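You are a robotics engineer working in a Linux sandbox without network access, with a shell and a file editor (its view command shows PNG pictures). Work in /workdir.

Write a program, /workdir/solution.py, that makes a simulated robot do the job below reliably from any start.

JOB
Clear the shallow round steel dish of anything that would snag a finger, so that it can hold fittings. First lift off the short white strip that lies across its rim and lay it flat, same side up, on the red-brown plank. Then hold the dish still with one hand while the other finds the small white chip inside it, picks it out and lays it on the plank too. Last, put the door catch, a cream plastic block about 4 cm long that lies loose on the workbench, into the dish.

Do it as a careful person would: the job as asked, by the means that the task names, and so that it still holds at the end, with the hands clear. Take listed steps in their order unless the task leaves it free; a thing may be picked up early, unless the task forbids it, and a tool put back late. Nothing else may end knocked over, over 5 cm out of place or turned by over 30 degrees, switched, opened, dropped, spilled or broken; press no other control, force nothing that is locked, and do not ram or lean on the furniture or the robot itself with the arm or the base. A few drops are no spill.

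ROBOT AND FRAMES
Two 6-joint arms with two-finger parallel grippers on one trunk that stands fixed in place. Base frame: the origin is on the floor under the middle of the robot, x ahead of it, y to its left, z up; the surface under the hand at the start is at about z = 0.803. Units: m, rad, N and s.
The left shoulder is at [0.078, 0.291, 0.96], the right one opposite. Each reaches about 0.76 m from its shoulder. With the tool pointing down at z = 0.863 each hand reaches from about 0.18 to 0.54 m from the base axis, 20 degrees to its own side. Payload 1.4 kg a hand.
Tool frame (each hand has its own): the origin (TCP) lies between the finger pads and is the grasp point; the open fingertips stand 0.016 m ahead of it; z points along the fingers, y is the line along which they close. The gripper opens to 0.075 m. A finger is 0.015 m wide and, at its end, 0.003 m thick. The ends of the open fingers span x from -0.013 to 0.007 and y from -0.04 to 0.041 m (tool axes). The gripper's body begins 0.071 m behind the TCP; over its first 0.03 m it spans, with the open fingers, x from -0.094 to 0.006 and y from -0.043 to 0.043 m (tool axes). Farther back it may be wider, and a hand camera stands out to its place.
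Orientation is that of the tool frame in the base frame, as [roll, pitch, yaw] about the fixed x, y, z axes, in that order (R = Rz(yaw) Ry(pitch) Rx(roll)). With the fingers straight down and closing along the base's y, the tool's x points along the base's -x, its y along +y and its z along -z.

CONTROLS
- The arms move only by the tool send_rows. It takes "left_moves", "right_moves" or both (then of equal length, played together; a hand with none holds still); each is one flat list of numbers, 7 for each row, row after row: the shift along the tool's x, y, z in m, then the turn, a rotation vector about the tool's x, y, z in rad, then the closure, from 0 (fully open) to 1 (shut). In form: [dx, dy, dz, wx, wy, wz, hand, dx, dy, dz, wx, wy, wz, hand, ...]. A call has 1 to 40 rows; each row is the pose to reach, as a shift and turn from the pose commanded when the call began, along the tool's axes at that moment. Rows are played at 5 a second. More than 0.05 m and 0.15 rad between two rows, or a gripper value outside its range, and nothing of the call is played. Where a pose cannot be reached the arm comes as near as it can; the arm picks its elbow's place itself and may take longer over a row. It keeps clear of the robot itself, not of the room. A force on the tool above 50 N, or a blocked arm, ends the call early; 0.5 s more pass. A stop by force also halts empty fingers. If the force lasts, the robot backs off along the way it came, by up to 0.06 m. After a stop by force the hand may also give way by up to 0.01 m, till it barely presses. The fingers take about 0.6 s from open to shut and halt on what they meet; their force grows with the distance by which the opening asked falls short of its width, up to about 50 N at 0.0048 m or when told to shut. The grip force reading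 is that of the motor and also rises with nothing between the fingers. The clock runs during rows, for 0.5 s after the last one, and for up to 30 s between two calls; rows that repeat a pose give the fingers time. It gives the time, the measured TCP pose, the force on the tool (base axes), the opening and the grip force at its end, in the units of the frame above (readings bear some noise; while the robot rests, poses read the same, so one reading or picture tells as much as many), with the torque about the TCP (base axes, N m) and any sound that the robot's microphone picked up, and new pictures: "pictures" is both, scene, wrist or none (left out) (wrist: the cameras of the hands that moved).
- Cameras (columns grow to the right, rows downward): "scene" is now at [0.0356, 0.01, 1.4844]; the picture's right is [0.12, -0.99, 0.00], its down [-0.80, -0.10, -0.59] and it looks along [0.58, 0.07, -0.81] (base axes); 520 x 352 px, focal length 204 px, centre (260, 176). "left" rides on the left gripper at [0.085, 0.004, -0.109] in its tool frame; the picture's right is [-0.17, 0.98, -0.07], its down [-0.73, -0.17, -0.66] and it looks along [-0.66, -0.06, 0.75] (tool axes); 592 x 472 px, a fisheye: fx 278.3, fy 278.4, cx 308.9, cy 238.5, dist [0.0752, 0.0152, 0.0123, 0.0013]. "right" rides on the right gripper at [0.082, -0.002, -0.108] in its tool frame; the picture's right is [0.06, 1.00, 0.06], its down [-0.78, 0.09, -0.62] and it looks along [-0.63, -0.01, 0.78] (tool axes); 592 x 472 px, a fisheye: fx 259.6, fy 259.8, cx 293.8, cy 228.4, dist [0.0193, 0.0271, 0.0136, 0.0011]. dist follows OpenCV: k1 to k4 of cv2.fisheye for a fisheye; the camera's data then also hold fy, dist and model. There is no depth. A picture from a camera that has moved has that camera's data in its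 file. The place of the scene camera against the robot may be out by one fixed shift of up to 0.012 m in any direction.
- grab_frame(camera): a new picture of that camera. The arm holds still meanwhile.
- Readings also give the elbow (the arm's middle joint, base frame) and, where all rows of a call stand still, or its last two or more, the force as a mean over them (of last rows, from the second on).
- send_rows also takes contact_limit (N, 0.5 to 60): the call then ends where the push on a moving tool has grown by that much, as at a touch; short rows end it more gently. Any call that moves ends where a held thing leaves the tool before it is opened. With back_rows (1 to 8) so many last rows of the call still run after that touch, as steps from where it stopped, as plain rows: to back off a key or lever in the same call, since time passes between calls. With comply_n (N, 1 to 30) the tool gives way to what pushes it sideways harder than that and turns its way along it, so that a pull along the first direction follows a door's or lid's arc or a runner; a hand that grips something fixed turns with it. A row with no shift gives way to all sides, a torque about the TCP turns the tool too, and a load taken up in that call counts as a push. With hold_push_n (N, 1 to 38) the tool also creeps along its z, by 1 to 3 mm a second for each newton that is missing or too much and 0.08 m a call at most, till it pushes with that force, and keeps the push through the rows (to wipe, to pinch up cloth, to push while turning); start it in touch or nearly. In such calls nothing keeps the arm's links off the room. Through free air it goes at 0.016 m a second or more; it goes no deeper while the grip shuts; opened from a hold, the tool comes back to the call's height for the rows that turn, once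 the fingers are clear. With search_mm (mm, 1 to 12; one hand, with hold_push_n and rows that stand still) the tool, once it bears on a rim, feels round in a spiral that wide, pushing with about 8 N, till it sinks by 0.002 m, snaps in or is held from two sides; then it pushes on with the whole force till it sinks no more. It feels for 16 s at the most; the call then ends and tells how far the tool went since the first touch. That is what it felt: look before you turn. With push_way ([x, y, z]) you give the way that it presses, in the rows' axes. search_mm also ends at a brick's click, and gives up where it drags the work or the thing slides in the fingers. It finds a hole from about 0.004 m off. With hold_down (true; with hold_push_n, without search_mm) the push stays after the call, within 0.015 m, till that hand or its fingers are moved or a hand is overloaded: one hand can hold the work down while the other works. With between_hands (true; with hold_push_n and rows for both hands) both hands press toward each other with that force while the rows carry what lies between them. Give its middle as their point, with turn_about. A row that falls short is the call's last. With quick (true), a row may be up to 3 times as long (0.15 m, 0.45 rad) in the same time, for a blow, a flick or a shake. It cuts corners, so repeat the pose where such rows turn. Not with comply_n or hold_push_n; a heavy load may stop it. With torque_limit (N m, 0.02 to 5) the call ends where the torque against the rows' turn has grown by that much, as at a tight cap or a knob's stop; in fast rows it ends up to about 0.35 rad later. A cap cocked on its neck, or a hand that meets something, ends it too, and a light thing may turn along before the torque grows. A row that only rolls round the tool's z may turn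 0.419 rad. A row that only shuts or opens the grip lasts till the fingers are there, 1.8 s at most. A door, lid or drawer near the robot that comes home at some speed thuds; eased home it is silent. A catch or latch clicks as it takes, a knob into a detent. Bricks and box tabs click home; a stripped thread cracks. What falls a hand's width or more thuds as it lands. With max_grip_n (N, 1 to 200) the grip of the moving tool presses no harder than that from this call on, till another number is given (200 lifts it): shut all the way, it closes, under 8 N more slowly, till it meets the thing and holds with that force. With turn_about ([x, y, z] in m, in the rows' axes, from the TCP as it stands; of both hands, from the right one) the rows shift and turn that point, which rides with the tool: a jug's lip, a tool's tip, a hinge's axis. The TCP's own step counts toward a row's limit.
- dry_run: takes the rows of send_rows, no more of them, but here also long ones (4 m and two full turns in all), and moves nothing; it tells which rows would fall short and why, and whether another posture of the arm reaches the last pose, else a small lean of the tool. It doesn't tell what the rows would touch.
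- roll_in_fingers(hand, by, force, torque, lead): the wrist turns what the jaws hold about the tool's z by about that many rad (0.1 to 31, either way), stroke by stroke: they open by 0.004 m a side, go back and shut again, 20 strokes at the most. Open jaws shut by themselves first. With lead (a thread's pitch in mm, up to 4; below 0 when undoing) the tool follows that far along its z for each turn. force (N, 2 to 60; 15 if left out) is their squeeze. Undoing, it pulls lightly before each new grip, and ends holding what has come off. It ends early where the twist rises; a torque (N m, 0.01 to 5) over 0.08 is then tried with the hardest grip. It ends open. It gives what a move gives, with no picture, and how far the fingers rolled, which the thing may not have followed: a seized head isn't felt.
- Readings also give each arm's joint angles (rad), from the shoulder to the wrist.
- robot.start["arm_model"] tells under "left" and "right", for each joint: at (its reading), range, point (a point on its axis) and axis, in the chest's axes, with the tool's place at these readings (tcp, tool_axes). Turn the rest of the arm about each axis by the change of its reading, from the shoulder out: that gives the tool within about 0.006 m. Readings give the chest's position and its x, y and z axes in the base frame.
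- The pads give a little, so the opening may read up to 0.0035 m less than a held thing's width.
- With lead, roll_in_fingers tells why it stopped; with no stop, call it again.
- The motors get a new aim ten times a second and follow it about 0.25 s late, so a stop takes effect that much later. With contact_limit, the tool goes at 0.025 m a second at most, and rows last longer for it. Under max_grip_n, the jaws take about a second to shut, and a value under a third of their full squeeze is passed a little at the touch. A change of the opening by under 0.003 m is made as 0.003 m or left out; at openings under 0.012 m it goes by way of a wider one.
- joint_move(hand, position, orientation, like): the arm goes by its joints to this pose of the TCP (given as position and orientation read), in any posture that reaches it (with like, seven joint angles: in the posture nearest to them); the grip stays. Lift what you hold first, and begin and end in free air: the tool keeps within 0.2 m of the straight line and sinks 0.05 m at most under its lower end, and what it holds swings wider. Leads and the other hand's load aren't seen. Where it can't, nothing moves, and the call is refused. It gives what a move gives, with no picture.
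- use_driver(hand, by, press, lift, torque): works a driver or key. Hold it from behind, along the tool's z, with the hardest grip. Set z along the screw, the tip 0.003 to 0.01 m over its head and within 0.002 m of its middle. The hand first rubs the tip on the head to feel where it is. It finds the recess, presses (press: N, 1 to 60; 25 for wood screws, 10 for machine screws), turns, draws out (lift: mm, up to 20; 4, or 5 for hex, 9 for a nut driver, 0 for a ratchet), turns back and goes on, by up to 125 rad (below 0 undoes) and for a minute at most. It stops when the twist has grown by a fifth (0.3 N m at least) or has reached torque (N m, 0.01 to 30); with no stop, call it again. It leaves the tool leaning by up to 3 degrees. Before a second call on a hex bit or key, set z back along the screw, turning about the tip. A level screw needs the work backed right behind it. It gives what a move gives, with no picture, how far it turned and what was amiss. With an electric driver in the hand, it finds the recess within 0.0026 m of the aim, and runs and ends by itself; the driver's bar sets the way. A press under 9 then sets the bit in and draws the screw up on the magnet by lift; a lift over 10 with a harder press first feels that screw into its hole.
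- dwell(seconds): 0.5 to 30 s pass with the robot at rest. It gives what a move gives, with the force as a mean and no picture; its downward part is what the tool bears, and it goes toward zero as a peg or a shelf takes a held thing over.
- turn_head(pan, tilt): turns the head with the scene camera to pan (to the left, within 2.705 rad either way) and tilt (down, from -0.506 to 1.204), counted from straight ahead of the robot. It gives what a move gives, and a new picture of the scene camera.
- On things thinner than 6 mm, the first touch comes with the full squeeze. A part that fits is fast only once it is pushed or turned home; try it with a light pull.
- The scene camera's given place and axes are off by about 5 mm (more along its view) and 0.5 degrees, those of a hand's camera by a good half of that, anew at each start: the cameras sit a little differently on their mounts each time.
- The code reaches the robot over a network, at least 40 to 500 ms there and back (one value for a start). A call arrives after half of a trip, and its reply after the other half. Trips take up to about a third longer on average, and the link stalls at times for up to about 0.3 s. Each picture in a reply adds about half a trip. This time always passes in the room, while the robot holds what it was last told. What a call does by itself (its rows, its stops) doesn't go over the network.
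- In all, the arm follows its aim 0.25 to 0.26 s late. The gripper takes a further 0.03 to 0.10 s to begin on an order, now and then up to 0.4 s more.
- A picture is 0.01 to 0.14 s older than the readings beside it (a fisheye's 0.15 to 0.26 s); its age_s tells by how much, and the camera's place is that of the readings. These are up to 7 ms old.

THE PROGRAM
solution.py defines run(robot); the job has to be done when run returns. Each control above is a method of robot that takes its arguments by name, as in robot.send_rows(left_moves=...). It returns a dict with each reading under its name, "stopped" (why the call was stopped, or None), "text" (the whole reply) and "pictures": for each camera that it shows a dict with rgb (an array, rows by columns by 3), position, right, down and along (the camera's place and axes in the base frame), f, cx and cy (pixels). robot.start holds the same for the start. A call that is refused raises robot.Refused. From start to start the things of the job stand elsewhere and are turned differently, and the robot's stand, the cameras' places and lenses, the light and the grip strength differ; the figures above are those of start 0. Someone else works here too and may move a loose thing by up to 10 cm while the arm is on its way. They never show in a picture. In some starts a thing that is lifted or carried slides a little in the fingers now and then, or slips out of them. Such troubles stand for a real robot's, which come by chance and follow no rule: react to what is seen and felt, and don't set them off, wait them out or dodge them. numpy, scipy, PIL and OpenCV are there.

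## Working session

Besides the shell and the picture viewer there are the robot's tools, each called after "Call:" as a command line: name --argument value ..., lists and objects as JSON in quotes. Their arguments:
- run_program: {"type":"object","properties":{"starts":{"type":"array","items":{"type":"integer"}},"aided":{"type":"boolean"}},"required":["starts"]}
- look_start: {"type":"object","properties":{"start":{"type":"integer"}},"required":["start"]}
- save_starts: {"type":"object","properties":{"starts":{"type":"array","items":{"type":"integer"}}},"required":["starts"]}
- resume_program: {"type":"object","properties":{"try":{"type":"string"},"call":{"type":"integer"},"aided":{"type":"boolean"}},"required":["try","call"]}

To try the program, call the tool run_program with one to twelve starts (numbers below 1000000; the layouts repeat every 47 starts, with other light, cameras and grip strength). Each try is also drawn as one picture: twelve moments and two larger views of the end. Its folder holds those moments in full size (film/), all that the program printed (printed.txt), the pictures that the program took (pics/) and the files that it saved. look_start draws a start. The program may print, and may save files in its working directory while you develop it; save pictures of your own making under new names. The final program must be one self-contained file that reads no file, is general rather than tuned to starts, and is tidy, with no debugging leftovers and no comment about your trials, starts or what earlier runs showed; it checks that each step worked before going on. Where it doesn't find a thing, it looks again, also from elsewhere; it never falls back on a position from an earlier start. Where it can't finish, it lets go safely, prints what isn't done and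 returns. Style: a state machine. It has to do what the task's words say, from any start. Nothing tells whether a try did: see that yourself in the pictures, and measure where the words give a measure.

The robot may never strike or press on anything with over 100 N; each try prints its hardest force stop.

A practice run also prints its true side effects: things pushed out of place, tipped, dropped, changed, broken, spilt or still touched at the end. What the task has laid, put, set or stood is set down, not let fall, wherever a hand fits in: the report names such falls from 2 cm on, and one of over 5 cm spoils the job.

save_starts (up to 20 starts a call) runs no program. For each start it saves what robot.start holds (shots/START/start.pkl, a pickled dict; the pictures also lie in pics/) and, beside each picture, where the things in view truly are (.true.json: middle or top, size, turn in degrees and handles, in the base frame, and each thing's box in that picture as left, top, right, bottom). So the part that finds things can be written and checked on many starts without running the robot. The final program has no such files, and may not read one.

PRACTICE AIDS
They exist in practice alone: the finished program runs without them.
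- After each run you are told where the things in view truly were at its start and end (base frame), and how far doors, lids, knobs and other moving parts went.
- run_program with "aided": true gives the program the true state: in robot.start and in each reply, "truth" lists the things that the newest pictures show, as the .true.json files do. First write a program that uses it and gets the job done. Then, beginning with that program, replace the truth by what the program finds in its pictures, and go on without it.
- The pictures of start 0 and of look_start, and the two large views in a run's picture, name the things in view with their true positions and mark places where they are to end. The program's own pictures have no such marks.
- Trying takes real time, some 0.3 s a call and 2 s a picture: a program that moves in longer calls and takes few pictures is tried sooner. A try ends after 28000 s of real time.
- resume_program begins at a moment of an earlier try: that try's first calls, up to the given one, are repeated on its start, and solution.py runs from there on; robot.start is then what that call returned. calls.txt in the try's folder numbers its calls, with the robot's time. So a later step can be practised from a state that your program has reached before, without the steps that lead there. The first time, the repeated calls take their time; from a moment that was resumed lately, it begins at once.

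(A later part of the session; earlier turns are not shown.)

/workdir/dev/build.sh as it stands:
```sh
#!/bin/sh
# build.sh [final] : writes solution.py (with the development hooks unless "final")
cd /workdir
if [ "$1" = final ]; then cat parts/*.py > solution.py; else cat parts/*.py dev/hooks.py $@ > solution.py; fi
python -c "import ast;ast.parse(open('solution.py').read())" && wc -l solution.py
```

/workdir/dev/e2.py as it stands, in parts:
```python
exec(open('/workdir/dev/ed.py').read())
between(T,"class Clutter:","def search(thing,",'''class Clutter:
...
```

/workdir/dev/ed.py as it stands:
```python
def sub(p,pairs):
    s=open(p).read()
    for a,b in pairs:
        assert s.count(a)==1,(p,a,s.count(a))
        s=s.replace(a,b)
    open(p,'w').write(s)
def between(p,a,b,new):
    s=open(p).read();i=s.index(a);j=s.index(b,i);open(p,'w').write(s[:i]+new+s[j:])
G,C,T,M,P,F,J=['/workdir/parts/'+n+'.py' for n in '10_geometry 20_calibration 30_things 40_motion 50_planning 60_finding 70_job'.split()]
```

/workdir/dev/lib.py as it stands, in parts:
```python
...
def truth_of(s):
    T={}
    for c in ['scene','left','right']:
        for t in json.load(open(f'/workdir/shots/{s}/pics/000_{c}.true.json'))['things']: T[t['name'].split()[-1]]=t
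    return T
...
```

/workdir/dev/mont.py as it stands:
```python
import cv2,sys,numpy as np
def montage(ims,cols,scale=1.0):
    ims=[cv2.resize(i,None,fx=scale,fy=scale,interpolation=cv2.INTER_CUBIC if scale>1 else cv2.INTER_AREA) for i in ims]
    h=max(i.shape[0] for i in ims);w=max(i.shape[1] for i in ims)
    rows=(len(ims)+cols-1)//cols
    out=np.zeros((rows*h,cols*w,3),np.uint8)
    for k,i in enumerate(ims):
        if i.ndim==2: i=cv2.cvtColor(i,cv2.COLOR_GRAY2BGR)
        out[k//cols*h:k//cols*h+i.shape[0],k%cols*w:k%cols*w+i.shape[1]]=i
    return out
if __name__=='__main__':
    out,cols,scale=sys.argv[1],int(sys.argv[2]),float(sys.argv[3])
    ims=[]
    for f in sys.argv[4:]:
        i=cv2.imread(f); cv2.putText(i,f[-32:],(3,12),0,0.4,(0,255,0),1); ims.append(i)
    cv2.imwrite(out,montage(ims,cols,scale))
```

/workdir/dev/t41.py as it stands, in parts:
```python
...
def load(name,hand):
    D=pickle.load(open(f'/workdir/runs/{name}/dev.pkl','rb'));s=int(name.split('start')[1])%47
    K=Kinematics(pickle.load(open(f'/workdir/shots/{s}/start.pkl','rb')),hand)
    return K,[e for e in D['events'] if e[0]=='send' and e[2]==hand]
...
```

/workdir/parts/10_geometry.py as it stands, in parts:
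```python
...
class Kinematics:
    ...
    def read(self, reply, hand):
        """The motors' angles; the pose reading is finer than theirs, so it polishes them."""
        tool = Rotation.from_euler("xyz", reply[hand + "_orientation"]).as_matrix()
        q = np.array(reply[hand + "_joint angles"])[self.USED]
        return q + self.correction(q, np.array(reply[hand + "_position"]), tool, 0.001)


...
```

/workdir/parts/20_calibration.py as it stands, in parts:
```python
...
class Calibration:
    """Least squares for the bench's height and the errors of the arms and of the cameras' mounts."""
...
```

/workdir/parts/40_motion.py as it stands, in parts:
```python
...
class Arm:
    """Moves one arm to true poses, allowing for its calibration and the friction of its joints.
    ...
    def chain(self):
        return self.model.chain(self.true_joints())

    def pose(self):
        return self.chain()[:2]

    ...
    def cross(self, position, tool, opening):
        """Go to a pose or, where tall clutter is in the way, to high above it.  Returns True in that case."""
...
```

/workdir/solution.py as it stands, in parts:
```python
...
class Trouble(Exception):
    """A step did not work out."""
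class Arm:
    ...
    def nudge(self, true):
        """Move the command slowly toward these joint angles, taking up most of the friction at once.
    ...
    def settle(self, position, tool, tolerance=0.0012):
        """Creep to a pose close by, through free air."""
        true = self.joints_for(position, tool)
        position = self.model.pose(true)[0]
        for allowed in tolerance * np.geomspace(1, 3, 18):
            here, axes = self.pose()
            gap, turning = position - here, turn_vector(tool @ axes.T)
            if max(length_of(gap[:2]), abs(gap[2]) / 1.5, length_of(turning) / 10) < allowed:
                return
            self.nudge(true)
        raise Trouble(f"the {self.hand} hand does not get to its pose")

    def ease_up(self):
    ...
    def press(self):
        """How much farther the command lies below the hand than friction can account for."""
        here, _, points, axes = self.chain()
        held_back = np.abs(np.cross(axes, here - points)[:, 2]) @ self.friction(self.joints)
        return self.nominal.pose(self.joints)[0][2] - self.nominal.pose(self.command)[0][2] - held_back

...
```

```bash
cd /workdir; timeout 200 python dev/sum.py 020; grep "TRUTH chip" runs/020_start495/dev.txt | tail -1; awk '/== locate door catch/{f=1} f' runs/020_start489/dev.txt | cut -c1-190 | head -48
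```

```text
020_start483 take-strip[1 1 2] t9 w19.7 fall6 hold[-3 1 1] t0 take-chip[1 2 0] t1 w18.3 fall0 take-catch[1 0 0] t0 w18.8 fall0 LOW plank:0.00/0.00/0.00 plank:0.00/1.00/0.00 catch:0.48/0.45/1.00
020_start485 take-strip[-1 0 0] t0 w19.1 fall8 hold[1 -1 1] t0 take-chip[1 1 0] t0 w17.9 fall0 take-catch[-2 0 0] t0 w18.7 fall0 LOW catch:0.37/0.92/1.00
020_start486 take-strip[-1 -1 0] t0 w19.6 fall4 hold[4 1 1] t1 take-chip[1 1 -1] t1 w16.3 fall0 take-catch[53 -78  0] t0 w take-catch[-4 0 0] t0 w20.7 fall1 LOW catch:0.01/0.01/1.00
020_start487 take-strip[0 -1 2] t1 w19.2 fall12 hold[2 1 1] t1 take-chip[2 0 0] t3 w17.0 fall1 take-catch[1 0 0] t0 w20.7 fall2 LOW
020_start488 take-strip[-1 0 1] t0 w19.3 fall5 hold[5 3 1] t1 take-chip[2 0 0] t0 w16.1 fall0 take-catch[-1 1 0] t0 w18.6 fall0 LOW
020_start489 take-strip[-2 0 0] t0 w19.2 fall4 hold[1 0 0] t1 take-chip[1 1 -1] t0 w17.8 fall0 take-catch[-14 -58  0] t0 w10.1 take-catch[1 -1 0] t0 w19.2 fall0 LOW
020_start491 take-strip[1 0 0] t0 w18.7 fall1 hold[0 0 0] t0 take-chip[1 0 0] t0 w18.3 fall0 take-catch[-72 -36  0] t0 w take-catch[-1 1 0] t0 w19.1 fall1 LOW catch:0.01/0.01/1.00
020_start493 take-strip[1 1 0] t0 w19.6 fall4 hold[-2 -1 0] t0 take-chip[2 0 0] t0 w16.0 fall0 take-catch[0 0 0] t0 w21.2 fall0 LOW
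020_start494 take-strip[1 0 0] t0 w19.0 fall8 hold[2 -1 1] t1 take-chip[0 0 -1] t0 w17.0 fall0 take-catch[0 0 0] t0 w18.9 fall0 LOW
020_start495 take-strip[-1 0 1] t0 w19.6 fall13 hold[0 2 1] t0 take-chip[1 1 0] t1 w17.5 fall0 take-catch[1 -2 0] t0 w19.1 fall0 LOW
020_start496 take-strip[1 -1 1] t0 w19.0 fall4 hold[0 0 0] t0 take-chip[0 0 0] t0 w18.2 fall0 take-catch[0 0 0] t0 w20.1 fall2 LOW
020_start497 take-strip[-2 0 0] t0 w19.0 fall6 hold[4 1 0] t0 take-chip[1 0 0] t0 w16.0 fall0 take-catch[-47 42  0] t0 w take-catch[0 0 0] t0 w18.5 fall1 LOW catch:0.01/0.02/1.00 catch:0.33/0.24/0.68
      TRUTH chip [0.409, -0.119, 0.821] 129.0 tilt 0 [0.82, 0.823] 
== locate door catch call 113 cpu 11
   #114 move r to [ 330. -290.] h 181.6 ang [-0. 15.  0.] err [-0.8  0.2 -0.7] [0.3 0.3 0.2] F [-2.8, 0.7, -2.0] w 74.9 t 259
   #115 move r to [ 170. -500.] h 191.9 ang [-55.  10.   0.] err [ 0.2  0.5 -0.4] [-0.   0.1  0.1] F [2.3, -2.1, 0.7] w 74.9 t 263
   #116 move l to [488.1  59.6] h 122.4 ang [ 41.9   0.  -15. ] err [-0.7  0.3 -0.2] [ 0.1 -0.1 -0.2] F [-5.8, 3.0, -1.5] w 74.9 t 266
   #117 pic left ties 239 bench 790.0 play [-0.01, -0.05, -0.0, -0.02, -0.02, -0.02]
      cand [117] dish 1.00 [452.   1.] -0 f0 | 0.09 [423. -33.] 0 f0 | 0.09 [423. -33.] 0 f0
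   #118 move l to [443.  20.] h 111.0 ang [ 61.9  -0.  -15. ] err [ 0.5  0.8 -0.8] [ 0.1  0.5 -0.2] F [5.6, -2.1, 0.6] w 74.9 t 269
   #119 pic left ties 245 bench 790.0 play [0.02, 0.01, -0.0, -0.05, 0.02, -0.01]
      cand [119] dish 1.00 [452.   0.] -0 f0 | 1.00 [452.   0.] -0 f0 | 1.00 [452.   0.] -0 f0
   FOUND dish xy [452.3   0.8] yaw -0.0 size [133.  133.   36.8] foot 0.0 slope 0.00  ERR [1.3 0.8] yaw 0.0
   #120 move l to [330. 290.] h 181.7 ang [-0. 15.  0.] err [-1.  -0.2  0. ] [-0.1  0.2  0.3] F [3.6, -0.5, 1.5] w 74.9 t 274
   #121 move l to [170. 500.] h 191.9 ang [55. 10.  0.] err [ 0.1  0.6 -0.1] [ 0.2 -0.1 -0.2] F [1.8, 1.8, 1.9] w 74.9 t 278
   #122 pic scene ties 0 bench 790.0 
      cand [122] door catch 1.00 [306. 178.] 117 f0 | 0.53 [482. -55.] -0 f0 | 0.76 [608. 323.] 46 f0 | 0.73 [470. -56.] 43 f0 | 0.55 [463. -55.] 132 f0 | 0.52 [616. 336.] 96 f0
   #123 move l to [330. 290.] h 181.7 ang [-0. 15.  0.] err [-1.1  1.1 -1.4] [0.  0.7 0.2] F [-2.9, 0.3, -1.6] w 74.9 t 282
   #124 move l to [365.8 212.2] h 107.6 ang [ 12.6  -0.  -15. ] err [-1.1  0.3 -0.7] [ 0.3 -0.   0. ] F [-2.3, 0.6, -0.3] w 74.9 t 285
   #125 pic left ties 248 bench 790.3 play [-0.05, 0.05, 0.01, 0.03, 0.02, -0.04]
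      cand [125] door catch 1.00 [306. 180.] 118 f0 | 1.00 [306. 180.] 119 f0 | 1.00 [306. 180.] 118 f0
   #126 move l to [319.4 175.8] h 96.9 ang [12.9 -0.   0. ] err [-1.3  1.1 -0.6] [ 0.1  0.1 -0.2] F [0.1, 1.0, -0.8] w 74.9 t 288
   #127 pic left ties 248 bench 790.5 play [-0.01, 0.01, -0.0, -0.1, -0.07, 0.04]
      cand [127] door catch 1.00 [305. 178.] 116 f0 | 1.00 [305. 178.] 117 f0 | 1.00 [306. 179.] 119 f0
   FOUND door catch xy [306.3 179.1] yaw 118.3 size [39.8 19.  22. ] foot 0.0 slope 0.00  ERR [-0.7  2.1] yaw 0.3
== take door catch call 127 cpu 12
   #128 move l to [306.2 179.3] h 59.8 ang [-61.7  15.    0. ] err [ 0.   1.4 -0.2] [-0.1  0.2  0.6] F [1.6, -1.8, 0.3] w 35.0 t 293
   #129 pic left ties 173 bench 790.3 play [0.15, 0.02, 0.01, 0.06, -0.08, -0.03]
      still door catch True before 1.00 1.00 after 1.00 1.00 shift [ 1.1 -0.4]
      TRUTH catch [0.293, 0.119, 0.804] -156.0 tilt 0 [0.794, 0.814] 
   #130 move l to [306.2 179.3] h 31.8 ang [-61.7  15.    0. ] err [-1.1  0.7 -0.5] [0.3 0.3 0.2] F [0.2, 0.7, 1.8] w 35.0 t 296
   #131 settle l to [306.2 179.3] h 31.8 ang [-61.7  15.    0. ] err [ 0.   0.5 -0.4] [ 0.  -0.  -0.3] F [1.5, -1.3, -0.4] w 35.0 t 298
   #133 settle l to [306.2 179.3] h 5.1 ang [-61.7  15.    0. ] err [-0.9  0.6 -0.3] [0.1 0.3 0.2] F [1.2, -0.2, 1.9] w 35.0 t 303
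   #134 grip l [0.01, 25.0] w 10.1 gf 0.1 F [-1.0, 0.7, 0.5] at [305.2 180.1 812.2]
!! TROUBLE take Trouble('the door catch is not in the fingers')
== recover door catch call 134 cpu 13
   #135 grip l [0.035] w 34.1 gf 0.2 F [-0.6, 0.4, 1.4] at [305.1 180.3 812. ]
   #136 move l to [305.1 180.3] h 59.8 ang [-61.4  14.6  -0.1] err [-0.9  0.1 -1.7] [ 0.1  0.2 -0.1] F [0.9, -1.2, -2.4] w 34.1 t 310
== locate door catch call 136 cpu 13
   #137 move r to [ 330. -290.] h 181.4 ang [-0. 15.  0.] err [ 0.1  0.2 -1. ] [ 0.1  0.  -0.3] F [-1.0, -0.1, 0.2] w 74.9 t 314
   #138 move r to [ 170. -500.] h 191.6 ang [-55.  10.   0.] err [-1.5  2.3 -2.5] [0.4 0.  0.2] F [1.4, 0.0, -0.8] w 74.9 t 318
   #139 move l to [381.  -17.5] h 118.9 ang [-138.1   -0.    15. ] err [-2.2  3.1 -2.7] [0.7 0.4 0.1] F [-1.1, 3.0, 0.2] w 74.6 t 323
   #140 pic left ties 245 bench 790.5 play [-0.02, 0.01, -0.0, -0.0, 0.06, 0.0]
      cand [140] dish 1.00 [453.   2.] -0 f0 | 0.06 [426. -31.] -0 f0 | 0.06 [426. -31.] -0 f0
   #141 move l to [439.   -0.6] h 111.8 ang [-138.   -0.    0.] err [ 0.7 -1.  -0.8] [-0.   0.1  0.1] F [-1.0, 0.3, 0.1] w 74.6 t 326
   #142 pic left ties 272 bench 790.5 play [0.01, -0.06, -0.0, 0.01, 0.01, 0.07]
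      cand [142] dish 1.00 [453.   2.] 0 f0 | 1.00 [453.   2.] 0 f0 | 1.00 [453.   2.] 0 f0
   FOUND dish xy [453.   2.] yaw 0.0 size [133.  133.   36.8] foot 0.0 slope 0.00  ERR [2. 2.] yaw 0.0
   #143 move l to [305.  111.7] h 107.7 ang [-107.1   -0.   -15. ] err [-0.5  0.5 -1.6] [0.1 0.2 0.2] F [0.7, -0.7, -0.9] w 74.6 t 330
   #144 pic left ties 237 bench 790.7 play [0.03, -0.02, -0.01, -0.18, 0.04, -0.03]
      cand [144] door catch 0.28 [287. 130.] 26 f0 | 0.27 [286. 129.] 208 f0 | 0.22 [300. 136.] 25 f0
```

```bash
cd /workdir && cat > dev/t47.py <<'EOF'
# largest command-below-hand during settle calls
exec(open('/workdir/dev/lib.py').read())
out=[];cnt=[]
for f in sorted(g for a in sys.argv[1:] for g in glob.glob('/workdir/runs/%s*/dev.txt'%a)):
    name=f[14:].split('/')[0];D=pickle.load(open(f[:-3]+'pkl','rb'));s=int(name.split('start')[1])%47
    c=Calibration(pickle.load(open(f'/workdir/shots/{s}/start.pkl','rb')));E={e[1]:e for e in D['events'] if e[0]=='send'};last=0;st=''
    for l in open(f):
        w=l.split()
        if w and w[0]=='==': st=w[1]+w[2]
        if len(w)<2 or w[0][0]!='#': continue
        n=int(w[0][1:])
        if w[1]=='settle':
            cnt.append((n-last,name,st))
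            for k in range(last,n+1):
                if k not in E: continue
                _,_,h,q0,c0,cmds,q,tq=E[k];K=c.nominal[h];here,_,pts,ax=K.chain(q)
                hb=np.abs(np.cross(ax,here-pts)[:,2])@(Arm.FRICTION+Arm.FRICTION_BY_LOAD*np.abs(tq))
                out.append((round(float(here[2]-K.pose(cmds[-1])[0][2]-hb)*1000,1),name,st,k))
        last=n
print(len(out),sorted(out)[-10:]);print(sorted(cnt)[-10:])
EOF
timeout 300 python dev/t47.py 016 017 018 019 020; awk '/== locate door catch/{f++} f>=2' runs/020_start489/dev.txt | cut -c1-190 | sed -n 11,30p
```

```text
1059 [(0.6, '019_start470', 'takedoor', 143), (0.6, '020_start487', 'takedoor', 141), (0.6, '020_start487', 'takedoor', 141), (0.7, '019_start470', 'takedoor', 142), (0.7, '019_start470', 'takedoor', 142), (0.8, '020_start494', 'takechip', 91), (0.8, '020_start494', 'takestrip', 50), (1.0, '018_start208', 'takedoor', 143), (1.1, '019_start473', 'takedoor', 131), (1.1, '019_start473', 'takedoor', 131)]
[(5, '018_start69', 'takechip'), (5, '020_start486', 'takedoor'), (5, '020_start496', 'takechip'), (6, '016_start54', 'hold_dishchip'), (6, '017_start163', 'takechip'), (6, '018_start210', 'takestrip'), (6, '018_start304', 'takechip'), (7, '018_start208', 'takestrip'), (12, '018_start155', 'takechip'), (13, '018_start161', 'takechip')]
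   #143 move l to [305.  111.7] h 107.7 ang [-107.1   -0.   -15. ] err [-0.5  0.5 -1.6] [0.1 0.2 0.2] F [0.7, -0.7, -0.9] w 74.6 t 330
   #144 pic left ties 237 bench 790.7 play [0.03, -0.02, -0.01, -0.18, 0.04, -0.03]
      cand [144] door catch 0.28 [287. 130.] 26 f0 | 0.27 [286. 129.] 208 f0 | 0.22 [300. 136.] 25 f0
   #145 move l to [298.5 167.8] h 96.6 ang [-87.1  -0.    0. ] err [-1.   0.3 -1.1] [ 0.3  0.2 -0.1] F [2.6, -1.4, 0.4] w 74.6 t 333
   #146 pic left ties 223 bench 790.6 play [-0.02, 0.02, 0.0, 0.07, -0.03, -0.03]
      cand [146] door catch 0.53 [287. 132.] 78 f0 | 0.20 [299. 139.] -8 f0 | 0.21 [280. 136.] 203 f0
      cand [146] door catch 1.00 [293. 121.] 115 f0 | 1.00 [294. 122.] 112 f0 | 1.00 [293. 121.] 114 f0
      cand [146] door catch 1.00 [293. 121.] 115 f0 | 0.94 [295. 122.] 106 f0 | 1.00 [292. 127.] 109 f0
      cand [144] door catch 1.00 [293. 122.] 114 f0 | 0.64 [298. 122.] 75 f0 | 0.28 [287. 130.] 26 f0
   FOUND door catch xy [293.3 121.4] yaw 114.2 size [38.8 18.3 22. ] foot 0.0 slope 0.00  ERR [0.3 2.4] yaw 0.2
== take door catch call 146 cpu 15
   #147 move l to [293.2 121.7] h 59.8 ang [-65.8  15.    0. ] err [-1.3  1.1 -0.2] [ 0.2  0.3 -0. ] F [1.1, -0.9, -0.1] w 33.6 t 337
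   #148 pic left ties 210 bench 790.8 play [-0.01, 0.01, 0.01, 0.02, -0.03, 0.02]
      still door catch True before 1.00 1.00 after 1.00 1.00 shift [ 0.4 -0.3]
   #149 move l to [293.2 121.7] h 31.8 ang [-65.8  15.    0. ] err [-0.1  0.3 -0.6] [ 0.1  0.2 -0. ] F [0.5, 0.1, 1.9] w 33.6 t 339
   #149 settle l to [293.2 121.7] h 31.8 ang [-65.8  15.    0. ] err [-0.1  0.3 -0.6] [ 0.1  0.2 -0. ] F [0.5, 0.1, 1.9] w 33.6 t 339
   #151 settle l to [293.2 121.7] h 4.9 ang [-65.8  15.    0. ] err [-0.9 -0.   0.8] [ 0.1  0.2 -0. ] F [-0.6, 1.2, 2.2] w 33.6 t 344
      TRUTH catch [0.294, 0.118, 0.804] -156.0 tilt 0 [0.794, 0.814] 
   #152 grip l [0.0093, 25.0] w 19.2 gf 21.3 F [1.7, -0.5, 1.4] at [293.3 121.4 813.4]
== carry door catch call 152 cpu 15
```

```bash
cd /workdir && cat > /tmp/e.py <<'EOF'
exec(open('/workdir/dev/ed.py').read())
sub(M,[('''                return
            self.nudge(true)
''','''                return
            if self.press() > 0.008:
                raise Trouble(f"the {self.hand} hand has met something")
            self.nudge(true)
''')])
EOF
python /tmp/e.py && dev/build.sh final && tail -5 solution.py && md5sum solution.py
```

```text
1738 solution.py
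        return self.things[self.step.support.name].margin(thing.body()).min() > 0.004


def run(robot):
    Job(robot).run()
df3baab3a67c32dbde302669cc28d9f1  solution.py
```

Call:
run_program --starts '[34,35,36,37,38,39,40,41,42,43,44,45]'

```text
start 34: the program ran to its end; ended at 387 s after 162 calls; force stops 0; side effects: none; picture: runs/021_start34/film.png
truly, at the start (base frame, m): short trim strip middle [0.521, 0.114, 0.837], turned 85.0 degrees; hardwood plank middle [0.462, -0.195, 0.807], turned 146.0 degrees; steel parts dish middle [0.521, 0.114, 0.816], turned 85.0 degrees; plastic chip middle [0.518, 0.09, 0.804], turned 85.0 degrees; door catch middle [0.401, 0.217, 0.81], turned 14.0 degrees
truly, at the end (base frame, m): short trim strip middle [0.459, -0.197, 0.819], turned -34.0 degrees; hardwood plank middle [0.464, -0.196, 0.807], turned 146.0 degrees; steel parts dish middle [0.524, 0.114, 0.816], turned 89.0 degrees; plastic chip middle [0.356, -0.122, 0.818], turned 131.0 degrees; door catch middle [0.525, 0.113, 0.814], turned 39.0 degrees; screw tub middle [0.387, -0.495, 0.841], turned 52.0 degrees; yellow duster middle [0.382, -0.706, 0.799], its own corners [[0.512, -0.845, 0.799], [0.522, -0.585, 0.799], [0.259, -0.572, 0.799], [0.25, -0.832, 0.799]], 100% lying open
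Done: the strip and the chip lie on the plank, the door catch in the dish.

start 35: the program ran to its end; ended at 364 s after 150 calls; force stops 0; side effects: none; picture: runs/021_start35/film.png
truly, at the start (base frame, m): short trim strip middle [0.447, -0.025, 0.849], turned 91.0 degrees; hardwood plank middle [0.416, -0.288, 0.818], turned 8.0 degrees; steel parts dish middle [0.447, -0.025, 0.828], turned 91.0 degrees; plastic chip middle [0.447, -0.049, 0.815], turned 91.0 degrees; door catch middle [0.44, 0.1, 0.82], turned 73.0 degrees; refill bottle middle [0.714, 0.294, 0.883], turned -157.0 degrees; bottle cap middle [0.714, 0.294, 0.953], turned -157.0 degrees; screw tub middle [0.414, -0.659, 0.852], turned 130.0 degrees; aluminium door track middle [0.667, 0.534, 0.817], turned -118.0 degrees; steel tube offcut middle [0.759, -0.131, 0.85], turned 49.0 degrees; sanding pad middle [0.768, 0.105, 0.826], turned 85.0 degrees; cordless blower middle [0.592, 0.658, 0.908], turned 138.0 degrees
truly, at the end (base frame, m): short trim strip middle [0.413, -0.286, 0.83], turned 8.0 degrees; hardwood plank middle [0.416, -0.288, 0.818], turned 8.0 degrees; steel parts dish middle [0.447, -0.024, 0.828], turned 91.0 degrees; plastic chip middle [0.552, -0.268, 0.828], turned 53.0 degrees; door catch middle [0.447, -0.025, 0.824], turned 60.0 degrees; screw tub middle [0.414, -0.659, 0.852], turned 130.0 degrees
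Done: the strip and the chip lie on the plank, the door catch in the dish.

start 36: the program ran to its end; ended at 339 s after 146 calls; force stops 0; side effects: none; picture: runs/021_start36/film.png
truly, at the start (base frame, m): short trim strip middle [0.456, -0.073, 0.844], turned 86.0 degrees; hardwood plank middle [0.463, -0.364, 0.816], turned -11.0 degrees; steel parts dish middle [0.456, -0.073, 0.824], turned 86.0 degrees; plastic chip middle [0.455, -0.096, 0.812], turned 86.0 degrees; door catch middle [0.334, 0.03, 0.817], turned 74.0 degrees; battery release button middle [0.675, 0.5, 0.967], slid to -0.0 (shut 0.0, open 0.004); blower trigger middle [0.6, 0.601, 0.965], slid to -0.0 (shut 0.0, open 0.007); bottle cap middle [0.728, 0.234, 0.95], turned -135.0 degrees; large battery pack middle [0.68, 0.494, 0.909], turned 37.0 degrees; cordless blower middle [0.595, 0.608, 0.906], turned 37.0 degrees
truly, at the end (base frame, m): short trim strip middle [0.465, -0.364, 0.828], turned -10.0 degrees; hardwood plank middle [0.463, -0.365, 0.816], turned -11.0 degrees; steel parts dish middle [0.459, -0.069, 0.824], turned 89.0 degrees; plastic chip middle [0.328, -0.34, 0.827], turned 50.0 degrees; door catch middle [0.454, -0.063, 0.821], turned 50.0 degrees; screw tub middle [0.355, -0.71, 0.849], turned 82.0 degrees; blower trigger middle [0.6, 0.601, 0.965], slid to -0.0 (shut 0.0, open 0.007)
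truly, parts that move: battery release button slides from 0 (shut) to 4 (open) mm: -0 at the start, -0 to -0 on the way, -0 at the end; blower trigger slides from 0 (shut) to 7 (open) mm: -0 at the start, -0 to -0 on the way, -0 at the end
Done: the strip and the chip lie on the plank, the door catch in the dish.

start 37: the program ran to its end; ended at 332 s after 152 calls; force stops 0; side effects: none; picture: runs/021_start37/film.png
truly, at the start (base frame, m): short trim strip middle [0.457, -0.034, 0.845], turned 85.0 degrees; hardwood plank middle [0.404, -0.31, 0.814], turned -80.0 degrees; steel parts dish middle [0.457, -0.034, 0.824], turned 85.0 degrees; plastic chip middle [0.455, -0.058, 0.811], turned 85.0 degrees; door catch middle [0.375, 0.231, 0.817], turned 100.0 degrees; bottle cap middle [0.73, 0.25, 0.949], turned -105.0 degrees
truly, at the end (base frame, m): short trim strip middle [0.4, -0.297, 0.826], turned 101.0 degrees; hardwood plank middle [0.406, -0.309, 0.814], turned -80.0 degrees; steel parts dish middle [0.461, -0.032, 0.824], turned 89.0 degrees; plastic chip middle [0.374, -0.162, 0.824], turned 71.0 degrees; door catch middle [0.461, -0.032, 0.821], turned 61.0 degrees; screw tub middle [0.434, -0.673, 0.848], turned 81.0 degrees; yellow duster middle [0.329, -0.855, 0.807], its own corners [[0.462, -0.993, 0.807], [0.468, -0.733, 0.807], [0.205, -0.723, 0.807], [0.199, -0.983, 0.807]], 100% lying open
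Done: the strip and the chip lie on the plank, the door catch in the dish.

start 38: the program ran to its end; ended at 359 s after 150 calls; force stops 0; side effects: none; picture: runs/021_start38/film.png
truly, at the start (base frame, m): short trim strip middle [0.44, -0.018, 0.843], turned 89.0 degrees; hardwood plank middle [0.314, -0.312, 0.811], turned 118.0 degrees; steel parts dish middle [0.44, -0.018, 0.821], turned 89.0 degrees; plastic chip middle [0.44, -0.043, 0.808], turned 89.0 degrees; door catch middle [0.376, 0.151, 0.814], turned 111.0 degrees; bottle cap middle [0.712, 0.293, 0.946], turned -112.0 degrees; refill bottle middle [0.712, 0.293, 0.876], turned -112.0 degrees
truly, at the end (base frame, m): short trim strip middle [0.304, -0.292, 0.823], turned 112.0 degrees; hardwood plank middle [0.316, -0.311, 0.811], turned 118.0 degrees; steel parts dish middle [0.442, -0.018, 0.821], turned 91.0 degrees; plastic chip middle [0.373, -0.427, 0.821], turned 27.0 degrees; door catch middle [0.44, -0.018, 0.818], turned 81.0 degrees; screw tub middle [0.428, -0.625, 0.845], turned 84.0 degrees; yellow duster middle [0.367, -0.846, 0.803], its own corners [[0.508, -0.975, 0.803], [0.497, -0.715, 0.803], [0.234, -0.722, 0.803], [0.245, -0.982, 0.803]], 100% lying open
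Done: the strip and the chip lie on the plank, the door catch in the dish.

start 39: the program ran to its end; ended at 1272 s after 500 calls; force stops 0; side effects: none; picture: runs/021_start39/film.png
truly, at the start (base frame, m): short trim strip middle [0.524, 0.02, 0.804], turned 96.0 degrees; hardwood plank middle [0.501, -0.211, 0.81], turned 12.0 degrees; steel parts dish middle [0.524, 0.02, 0.824], turned 96.0 degrees; plastic chip middle [0.526, -0.003, 0.812], turned 96.0 degrees; door catch middle [0.529, 0.244, 0.813], turned -152.0 degrees
truly, at the end (base frame, m): short trim strip middle [0.524, 0.02, 0.804], turned 96.0 degrees; hardwood plank middle [0.501, -0.211, 0.81], turned 12.0 degrees; steel parts dish middle [0.524, 0.02, 0.824], turned 96.0 degrees; plastic chip middle [0.526, -0.003, 0.812], turned 96.0 degrees; door catch middle [0.529, 0.244, 0.813], turned -152.0 degrees; screw tub middle [0.539, -0.585, 0.844], turned 80.0 degrees
truly, parts that move: blower trigger slides from 0 (shut) to 7 (open) mm: -0 at the start, -0 to -0 on the way, -0 at the end
locate: the strip was not found
locate: the strip was not found
locate: the strip was not found
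locate: the strip was not found
locate: the strip was not found
locate: the strip was not found
locate: the strip was not found
locate: the strip was not found
locate: the strip was not found
locate: the strip was not found
Not done: lay the strip on the plank; lay the chip on the plank while the dish is held; put the door catch into the dish

start 40: the program ran to its end; ended at 521 s after 215 calls; force stops 0; side effects: none; picture: runs/021_start40/film.png
truly, at the start (base frame, m): short trim strip middle [0.457, -0.07, 0.848], turned 87.0 degrees; hardwood plank middle [0.414, -0.37, 0.817], turned 58.0 degrees; steel parts dish middle [0.457, -0.07, 0.826], turned 87.0 degrees; plastic chip middle [0.455, -0.094, 0.813], turned 87.0 degrees; door catch middle [0.4, 0.058, 0.818], turned -77.0 degrees
truly, at the end (base frame, m): short trim strip middle [0.416, -0.359, 0.829], turned 59.0 degrees; hardwood plank middle [0.415, -0.37, 0.817], turned 58.0 degrees; steel parts dish middle [0.461, -0.069, 0.826], turned 89.0 degrees; plastic chip middle [0.488, -0.241, 0.828], turned 29.0 degrees; door catch middle [0.453, -0.061, 0.822], turned -130.0 degrees; screw tub middle [0.448, -0.677, 0.85], turned 32.0 degrees
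truly, parts that move: blower trigger slides from 0 (shut) to 7 (open) mm: -0 at the start, -0 to -0 on the way, -0 at the end; spray button slides from 0 (shut) to 4 (open) mm: -0 at the start, -0 to -0 on the way, -0 at the end; battery release button slides from 0 (shut) to 4 (open) mm: -0 at the start, -0 to -0 on the way, -0 at the end
take: the door catch is no longer where it was
Done: the strip and the chip lie on the plank, the door catch in the dish.

start 41: the program ran to its end; ended at 413 s after 159 calls; force stops 0; side effects: none; picture: runs/021_start41/film.png
truly, at the start (base frame, m): short trim strip middle [0.46, -0.025, 0.837], turned 86.0 degrees; hardwood plank middle [0.358, -0.283, 0.806], turned -55.0 degrees; steel parts dish middle [0.46, -0.025, 0.816], turned 86.0 degrees; plastic chip middle [0.458, -0.049, 0.803], turned 86.0 degrees; door catch middle [0.475, 0.166, 0.808], turned -86.0 degrees
truly, at the end (base frame, m): short trim strip middle [0.34, -0.261, 0.818], turned 119.0 degrees; hardwood plank middle [0.358, -0.283, 0.806], turned -55.0 degrees; steel parts dish middle [0.464, -0.024, 0.816], turned 90.0 degrees; plastic chip middle [0.418, -0.375, 0.816], turned 34.0 degrees; door catch middle [0.463, -0.026, 0.812], turned -110.0 degrees; screw tub middle [0.36, -0.634, 0.84], turned 121.0 degrees; yellow duster middle [0.342, -0.847, 0.799], its own corners [[0.477, -0.984, 0.799], [0.48, -0.723, 0.799], [0.217, -0.717, 0.799], [0.214, -0.977, 0.799]], 100% lying open
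Done: the strip and the chip lie on the plank, the door catch in the dish.

start 42: the program ran to its end; ended at 397 s after 171 calls; force stops 0; side effects: none; picture: runs/021_start42/film.png
truly, at the start (base frame, m): short trim strip middle [0.489, -0.08, 0.847], turned 84.0 degrees; hardwood plank middle [0.426, -0.362, 0.816], turned 56.0 degrees; steel parts dish middle [0.489, -0.08, 0.826], turned 84.0 degrees; plastic chip middle [0.487, -0.105, 0.813], turned 84.0 degrees; door catch middle [0.444, 0.166, 0.817], turned 171.0 degrees; bottle cap middle [0.746, 0.276, 0.951], turned -154.0 degrees
truly, at the end (base frame, m): short trim strip middle [0.43, -0.353, 0.828], turned 56.0 degrees; hardwood plank middle [0.426, -0.362, 0.816], turned 56.0 degrees; steel parts dish middle [0.494, -0.079, 0.826], turned 86.0 degrees; plastic chip middle [0.505, -0.246, 0.826], turned 57.0 degrees; door catch middle [0.481, -0.069, 0.821], turned 59.0 degrees; screw tub middle [0.457, -0.727, 0.85], turned 57.0 degrees
truly, parts that move: blower trigger slides from 0 (shut) to 7 (open) mm: -0 at the start, -0 to -0 on the way, -0 at the end
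take: the door catch is not in the fingers
Done: the strip and the chip lie on the plank, the door catch in the dish.

start 43: the program ran to its end; ended at 405 s after 189 calls; force stops 0; side effects: none; picture: runs/021_start43/film.png
truly, at the start (base frame, m): short trim strip middle [0.584, 0.14, 0.845], turned 88.0 degrees; hardwood plank middle [0.526, -0.18, 0.813], turned -131.0 degrees; steel parts dish middle [0.584, 0.14, 0.823], turned 88.0 degrees; plastic chip middle [0.583, 0.116, 0.81], turned 88.0 degrees; door catch middle [0.492, 0.25, 0.815], turned -23.0 degrees; screw tub middle [0.499, -0.468, 0.848], turned 55.0 degrees; yellow duster middle [0.489, -0.685, 0.806], its own corners [[0.627, -0.818, 0.806], [0.623, -0.557, 0.806], [0.36, -0.558, 0.806], [0.364, -0.818, 0.806]], 100% lying open; hand brush middle [0.734, -0.616, 0.844], turned 98.0 degrees
truly, at the end (base frame, m): short trim strip middle [0.522, -0.186, 0.825], turned 50.0 degrees; hardwood plank middle [0.526, -0.18, 0.813], turned -131.0 degrees; steel parts dish middle [0.587, 0.141, 0.823], turned 90.0 degrees; plastic chip middle [0.613, -0.083, 0.823], turned 94.0 degrees; door catch middle [0.574, 0.141, 0.819], turned -100.0 degrees; screw tub middle [0.499, -0.468, 0.848], turned 55.0 degrees; yellow duster middle [0.489, -0.685, 0.806], its own corners [[0.627, -0.818, 0.806], [0.623, -0.557, 0.806], [0.36, -0.558, 0.806], [0.364, -0.818, 0.806]], 100% lying open
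take: the door catch is no longer where it was
Done: the strip and the chip lie on the plank, the door catch in the dish.

start 44: the program ran to its end; ended at 392 s after 155 calls; force stops 0; side effects: none; picture: runs/021_start44/film.png
truly, at the start (base frame, m): short trim strip middle [0.498, -0.028, 0.843], turned 88.0 degrees; hardwood plank middle [0.448, -0.291, 0.813], turned 4.0 degrees; steel parts dish middle [0.498, -0.028, 0.823], turned 88.0 degrees; plastic chip middle [0.497, -0.052, 0.81], turned 88.0 degrees; door catch middle [0.328, 0.118, 0.815], turned -174.0 degrees; bottle cap middle [0.706, 0.293, 0.948], turned -115.0 degrees; refill bottle middle [0.706, 0.293, 0.879], turned -115.0 degrees
truly, at the end (base frame, m): short trim strip middle [0.447, -0.289, 0.824], turned 6.0 degrees; hardwood plank middle [0.448, -0.291, 0.813], turned 5.0 degrees; steel parts dish middle [0.498, -0.029, 0.823], turned 90.0 degrees; plastic chip middle [0.589, -0.28, 0.823], turned 49.0 degrees; door catch middle [0.487, -0.027, 0.819], turned -131.0 degrees; screw tub middle [0.398, -0.656, 0.847], turned 60.0 degrees
Done: the strip and the chip lie on the plank, the door catch in the dish.

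start 45: the program ran to its end; ended at 349 s after 151 calls; force stops 0; side effects: none; picture: runs/021_start45/film.png
truly, at the start (base frame, m): short trim strip middle [0.471, -0.011, 0.839], turned 91.0 degrees; hardwood plank middle [0.524, -0.24, 0.809], turned 6.0 degrees; steel parts dish middle [0.471, -0.011, 0.818], turned 91.0 degrees; plastic chip middle [0.471, -0.035, 0.805], turned 91.0 degrees; door catch middle [0.373, 0.133, 0.811], turned -1.0 degrees; bottle cap middle [0.687, 0.294, 0.943], turned -156.0 degrees; refill bottle middle [0.687, 0.294, 0.873], turned -156.0 degrees
truly, at the end (base frame, m): short trim strip middle [0.522, -0.24, 0.821], turned 6.0 degrees; hardwood plank middle [0.526, -0.235, 0.809], turned 6.0 degrees; steel parts dish middle [0.47, -0.01, 0.818], turned 90.0 degrees; plastic chip middle [0.391, -0.256, 0.819], turned 22.0 degrees; door catch middle [0.469, -0.01, 0.815], turned 30.0 degrees; screw tub middle [0.488, -0.606, 0.842], turned 143.0 degrees
Done: the strip and the chip lie on the plank, the door catch in the dish.
```

View /workdir/runs/021_start39/film.png

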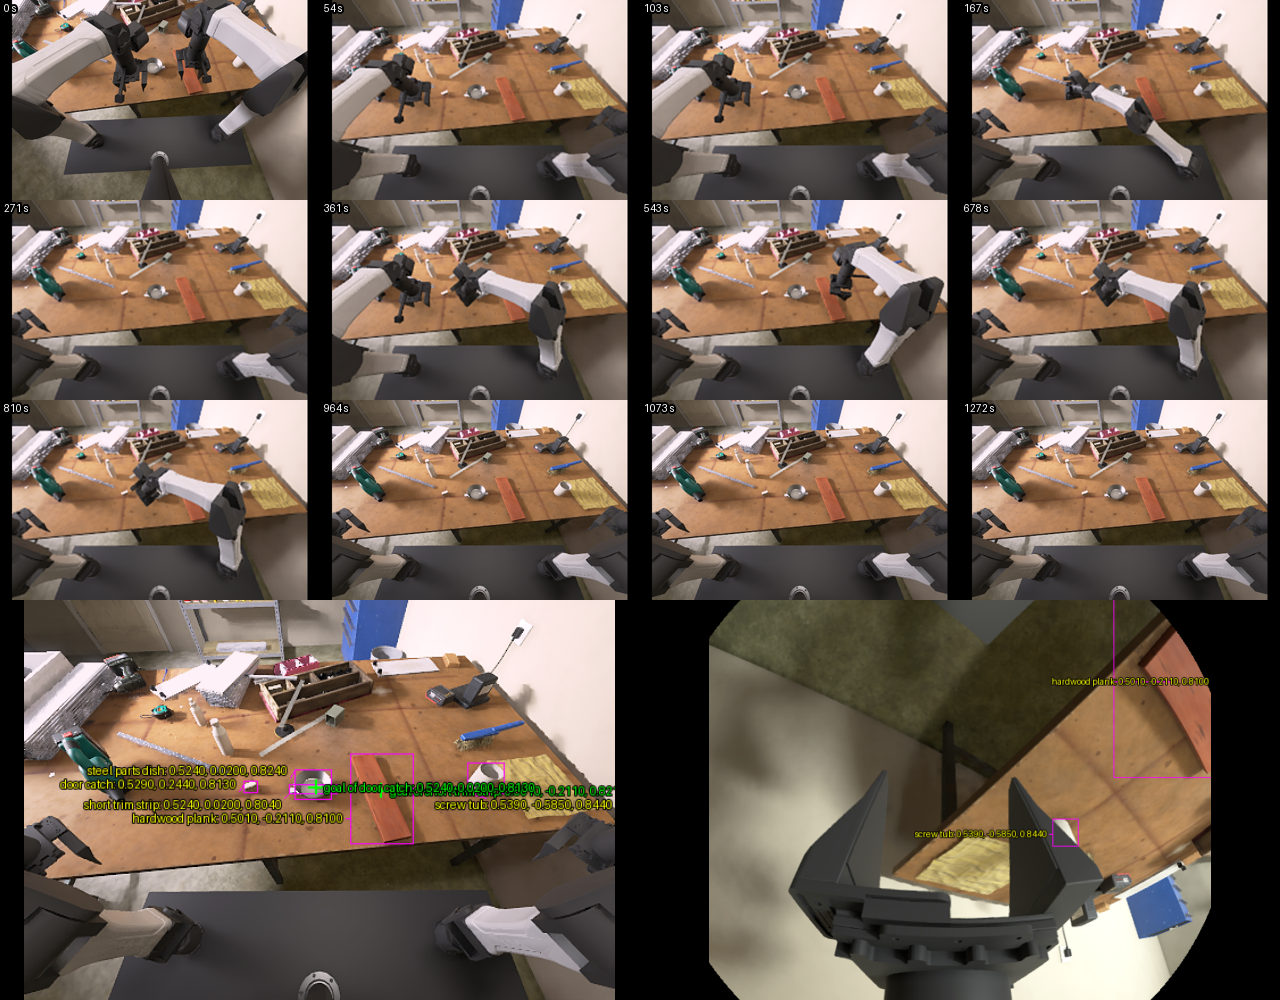

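Call:
save_starts --starts '[39,86,133,180,227,274,34,35,36,37,38,40,41,42,43,44,45]'

```text
shots/39: start.pkl, pics/000_scene.true.json, pics/000_right.true.json, pics/000_left.true.json
shots/86: start.pkl, pics/000_scene.true.json, pics/000_right.true.json, pics/000_left.true.json
shots/133: start.pkl, pics/000_scene.true.json, pics/000_right.true.json, pics/000_left.true.json
shots/180: start.pkl, pics/000_scene.true.json, pics/000_right.true.json, pics/000_left.true.json
shots/227: start.pkl, pics/000_scene.true.json, pics/000_right.true.json, pics/000_left.true.json
shots/274: start.pkl, pics/000_scene.true.json, pics/000_right.true.json, pics/000_left.true.json
shots/34: start.pkl, pics/000_scene.true.json, pics/000_right.true.json, pics/000_left.true.json
shots/35: start.pkl, pics/000_scene.true.json, pics/000_right.true.json, pics/000_left.true.json
shots/36: start.pkl, pics/000_scene.true.json, pics/000_right.true.json, pics/000_left.true.json
shots/37: start.pkl, pics/000_scene.true.json, pics/000_right.true.json, pics/000_left.true.json
shots/38: start.pkl, pics/000_scene.true.json, pics/000_right.true.json, pics/000_left.true.json
shots/40: start.pkl, pics/000_scene.true.json, pics/000_right.true.json, pics/000_left.true.json
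shots/41: start.pkl, pics/000_scene.true.json, pics/000_right.true.json, pics/000_left.true.json
shots/42: start.pkl, pics/000_scene.true.json, pics/000_right.true.json, pics/000_left.true.json
shots/43: start.pkl, pics/000_scene.true.json, pics/000_right.true.json, pics/000_left.true.json
shots/44: start.pkl, pics/000_scene.true.json, pics/000_right.true.json, pics/000_left.true.json
shots/45: start.pkl, pics/000_scene.true.json, pics/000_right.true.json, pics/000_left.true.json
```

```bash
cd /workdir && cp solution.py dev/final_021.py; ls runs/021_start39/pics | head -60 | tr '\n' ' '
```

```text
000_left.json 000_left.png 000_right.json 000_right.png 000_scene.json 000_scene.png 001_scene.json 001_scene.png 008_scene.json 008_scene.png 012_left.json 012_left.png 014_left.json 014_left.png 017_left.json 017_left.png 019_left.json 019_left.png 022_left.json 022_left.png 024_left.json 024_left.png 031_right.json 031_right.png 034_right.json 034_right.png 037_right.json 037_right.png 039_right.json 039_right.png 042_right.json 042_right.png 044_right.json 044_right.png 051_scene.json 051_scene.png 058_right.json 058_right.png 060_right.json 060_right.png 063_right.json 063_right.png 065_right.json 065_right.png 068_right.json 068_right.png 070_right.json 070_right.png 074_scene.json 074_scene.png 078_right.json 078_right.png 080_right.json 080_right.png 082_right.json 082_right.png 085_right.json 085_right.png 087_right.json 087_right.png 
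```

```bash
cd /workdir && python - <<'EOF'
exec(open('/workdir/dev/lib.py').read())
for s in (39,86,133,180,227,274):
    T=truth_of(s)
    print(s,{k.split()[-1]:(v['centre'],v['yaw'],v['tilt'],v['foot_top_z'],v['size']) for k,v in T.items() if k.split()[-1] in('strip','dish','chip')})
ims=[cv2.imread('/workdir/runs/021_start39/pics/%s.png'%n) for n in ('058_right','060_right','063_right','019_left')]
cv2.imwrite('/workdir/view/s39.png',np.vstack([np.hstack(ims[:2]),np.hstack(ims[2:])]))
EOF
cat dev/lib.py; cat dev/t30.py
```

```text
39 {'strip': ([0.524, 0.02, 0.804], 96.0, 0, [0.801, 0.807], [0.17, 0.019, 0.006]), 'dish': ([0.524, 0.02, 0.824], 96.0, 0, [0.806, 0.841], [0.129, 0.126, 0.035]), 'chip': ([0.526, -0.003, 0.812], 96.0, 0, [0.81, 0.813], [0.018, 0.018, 0.003])}
86 {'strip': ([0.524, 0.02, 0.804], 96.0, 0, [0.801, 0.807], [0.17, 0.019, 0.006]), 'dish': ([0.524, 0.02, 0.824], 96.0, 0, [0.806, 0.841], [0.129, 0.126, 0.035]), 'chip': ([0.526, -0.003, 0.812], 96.0, 0, [0.81, 0.813], [0.018, 0.018, 0.003])}
133 {'strip': ([0.524, 0.02, 0.804], 96.0, 0, [0.801, 0.807], [0.17, 0.019, 0.006]), 'dish': ([0.524, 0.02, 0.824], 96.0, 0, [0.806, 0.841], [0.129, 0.126, 0.035]), 'chip': ([0.526, -0.003, 0.812], 96.0, 0, [0.81, 0.813], [0.018, 0.018, 0.003])}
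180 {'strip': ([0.524, 0.02, 0.804], 96.0, 0, [0.801, 0.807], [0.17, 0.019, 0.006]), 'dish': ([0.524, 0.02, 0.824], 96.0, 0, [0.806, 0.841], [0.129, 0.126, 0.035]), 'chip': ([0.526, -0.003, 0.812], 96.0, 0, [0.81, 0.813], [0.018, 0.018, 0.003])}
227 {'strip': ([0.524, 0.02, 0.804], 96.0, 0, [0.801, 0.807], [0.17, 0.019, 0.006]), 'dish': ([0.524, 0.02, 0.824], 96.0, 0, [0.806, 0.841], [0.129, 0.126, 0.035]), 'chip': ([0.526, -0.003, 0.812], 96.0, 0, [0.81, 0.813], [0.018, 0.018, 0.003])}
274 {'strip': ([0.524, 0.02, 0.804], 96.0, 0, [0.801, 0.807], [0.17, 0.019, 0.006]), 'dish': ([0.524, 0.02, 0.824], 96.0, 0, [0.806, 0.841], [0.129, 0.126, 0.035]), 'chip': ([0.526, -0.003, 0.812], 96.0, 0, [0.81, 0.813], [0.018, 0.018, 0.003])}
import os;os.environ['OMP_NUM_THREADS']=os.environ['OPENBLAS_NUM_THREADS']='1'
import glob,pickle,sys,time,json
sys.path.insert(0,'/workdir/dev')
for _f in sorted(glob.glob('/workdir/parts/*.py')): exec(compile(open(_f).read(),_f,'exec'))
from mont import montage
np.set_printoptions(precision=2,suppress=True,linewidth=180)
def mkview(cal,name,pic,r):
    v=View(name,pic)
    if name!='scene':
        K=cal.arms[name];v.joints=K.read(r,name);v.torque=K.gravity_torque(v.joints);v.opening=r[name+'_grip_width']
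    cal.place(v)
    for h in HANDS:
        K=cal.arms[h];q=K.read(r,h);p,R=K.pose(q+cal.joint_error(h,K.gravity_torque(q)))
        for part in hand_parts(r[h+'_grip_width']): v.hide(part@R.T+p,8 if h==name else 3)
    return v
def truth_of(s):
    T={}
    for c in ['scene','left','right']:
        for t in json.load(open(f'/workdir/shots/{s}/pics/000_{c}.true.json'))['things']: T[t['name'].split()[-1]]=t
    return T
def things_from_truth(T):
    z=T['dish']['foot_top_z'][0];out={}
    for key,proto in (('dish',DISH),('plank',PLANK),('strip',STRIP),('chip',CHIP),('catch',CATCH)):
        if key not in T: continue
        t=T[key];size=np.array(t['size']);yaw=t['yaw']*DEG
        if size[1]>size[0]*1.2: size=size[[1,0,2]];yaw+=np.pi/2
        if key=='dish': size[:2]=size[1]
        th=proto.at(t['centre'],yaw,t['foot_top_z'][0]-z);th.size=size;out[proto.name]=th
    if 'chip' in out and out['dish'].margin(out['chip'].xy)>0: out['chip'].inside=out['dish']
    return z,out
def load_run(name):
    D=pickle.load(open(f'/workdir/runs/{name}/dev.pkl','rb'));V={}
    files=sorted(glob.glob(f'/workdir/runs/{name}/pics/*.png'),key=lambda f:int(os.path.basename(f).split('_')[0]))[-len(D['views']):]
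    for d,f in zip(D['views'],files):
        assert d['name'] in f
        v=View.__new__(View);vars(v).update(d)
        v.rgb=cv2.imread(f)[...,::-1].copy()
        v.logs=np.log(cv2.GaussianBlur(v.rgb.astype(np.float32),(0,0),0.6)+10)
        v.free=np.unpackbits(d['free'])[:v.rgb.shape[0]*v.rgb.shape[1]].reshape(v.rgb.shape[:2]);V[v.number]=v
    D['V']=V;D['z']=D['values'][0];F=[]
    for e in D['events']:
        if e[0]=='found':
            t=copy.copy({k.name:k for k in (DISH,PLANK,STRIP,CHIP,CATCH)}[e[2]['name']]);t.xy,t.yaw,t.size,t.foot=[e[2][k] for k in ('xy','yaw','size','foot')];F.append((e[1],t))
    D['F']=F
    return D
def crop(v,t,z,size=300,draw=True,span=None):
    mid=at_height(t.xy,z+t.top);c=v.project(mid);h=(span or max(t.size[0]*.9,.03))/(np.linalg.norm(mid-v.position)/v.focal[0]);k=size/2/h
    M=np.array([[k,0,size/2-k*c[0]],[0,k,size/2-k*c[1]]]);im=cv2.warpAffine(v.rgb,M,(size,size),flags=cv2.INTER_CUBIC)[...,::-1].copy()
    if draw:
        for p in v.project(t.outline(v.position-z*UP)[0]+z*UP): cv2.circle(im,np.round((p-c)*k+size/2).astype(int).tolist(),1,(0,255,0),-1)
    cv2.putText(im,str(v.number),(3,14),0,.5,(0,255,255),1)
    return im
def sheet(ims,cols,out):
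    ims=ims+[np.zeros_like(ims[0])]*(-len(ims)%cols)
    cv2.imwrite(out,np.vstack([np.hstack(ims[i:i+cols]) for i in range(0,len(ims),cols)]))
# full pictures with the outline of a thing, coloured by edge strength: t30.py run:call:thing ...
exec(open('/workdir/dev/lib.py').read())
ims=[];R={}
for a in sys.argv[1:]:
    run,n,name=a.split(':');n=int(n)
    D=R.setdefault(run,None) or load_run(run);R[run]=D;z=D['z'];v=D['V'][n]
    im=v.rgb[...,::-1].copy()
    if name:
        ts=[t for k,t in D['F'] if t.name.endswith(name) and k<=n] or [t for k,t in D['F'] if t.name.endswith(name)][:1];t=ts[-1]
        _,s,seen,_=edge_steps(t,v,z,0.6*t.slack)
        for p,st,se in zip(v.project(t.outline()[0]+z*UP),s,seen):
            cv2.circle(im,np.round(p).astype(int).tolist(),2,(0,int(255*st),int(255*(1-st))) if se else (255,0,0),-1)
    cv2.putText(im,a,(3,14),0,.5,(0,255,255),1)
    o=np.zeros((472,592,3),np.uint8);o[:im.shape[0],:im.shape[1]]=im;ims.append(o)
sheet(ims,min(3,len(ims)) if len(ims)!=4 else 2,'/workdir/view/c.png')
```

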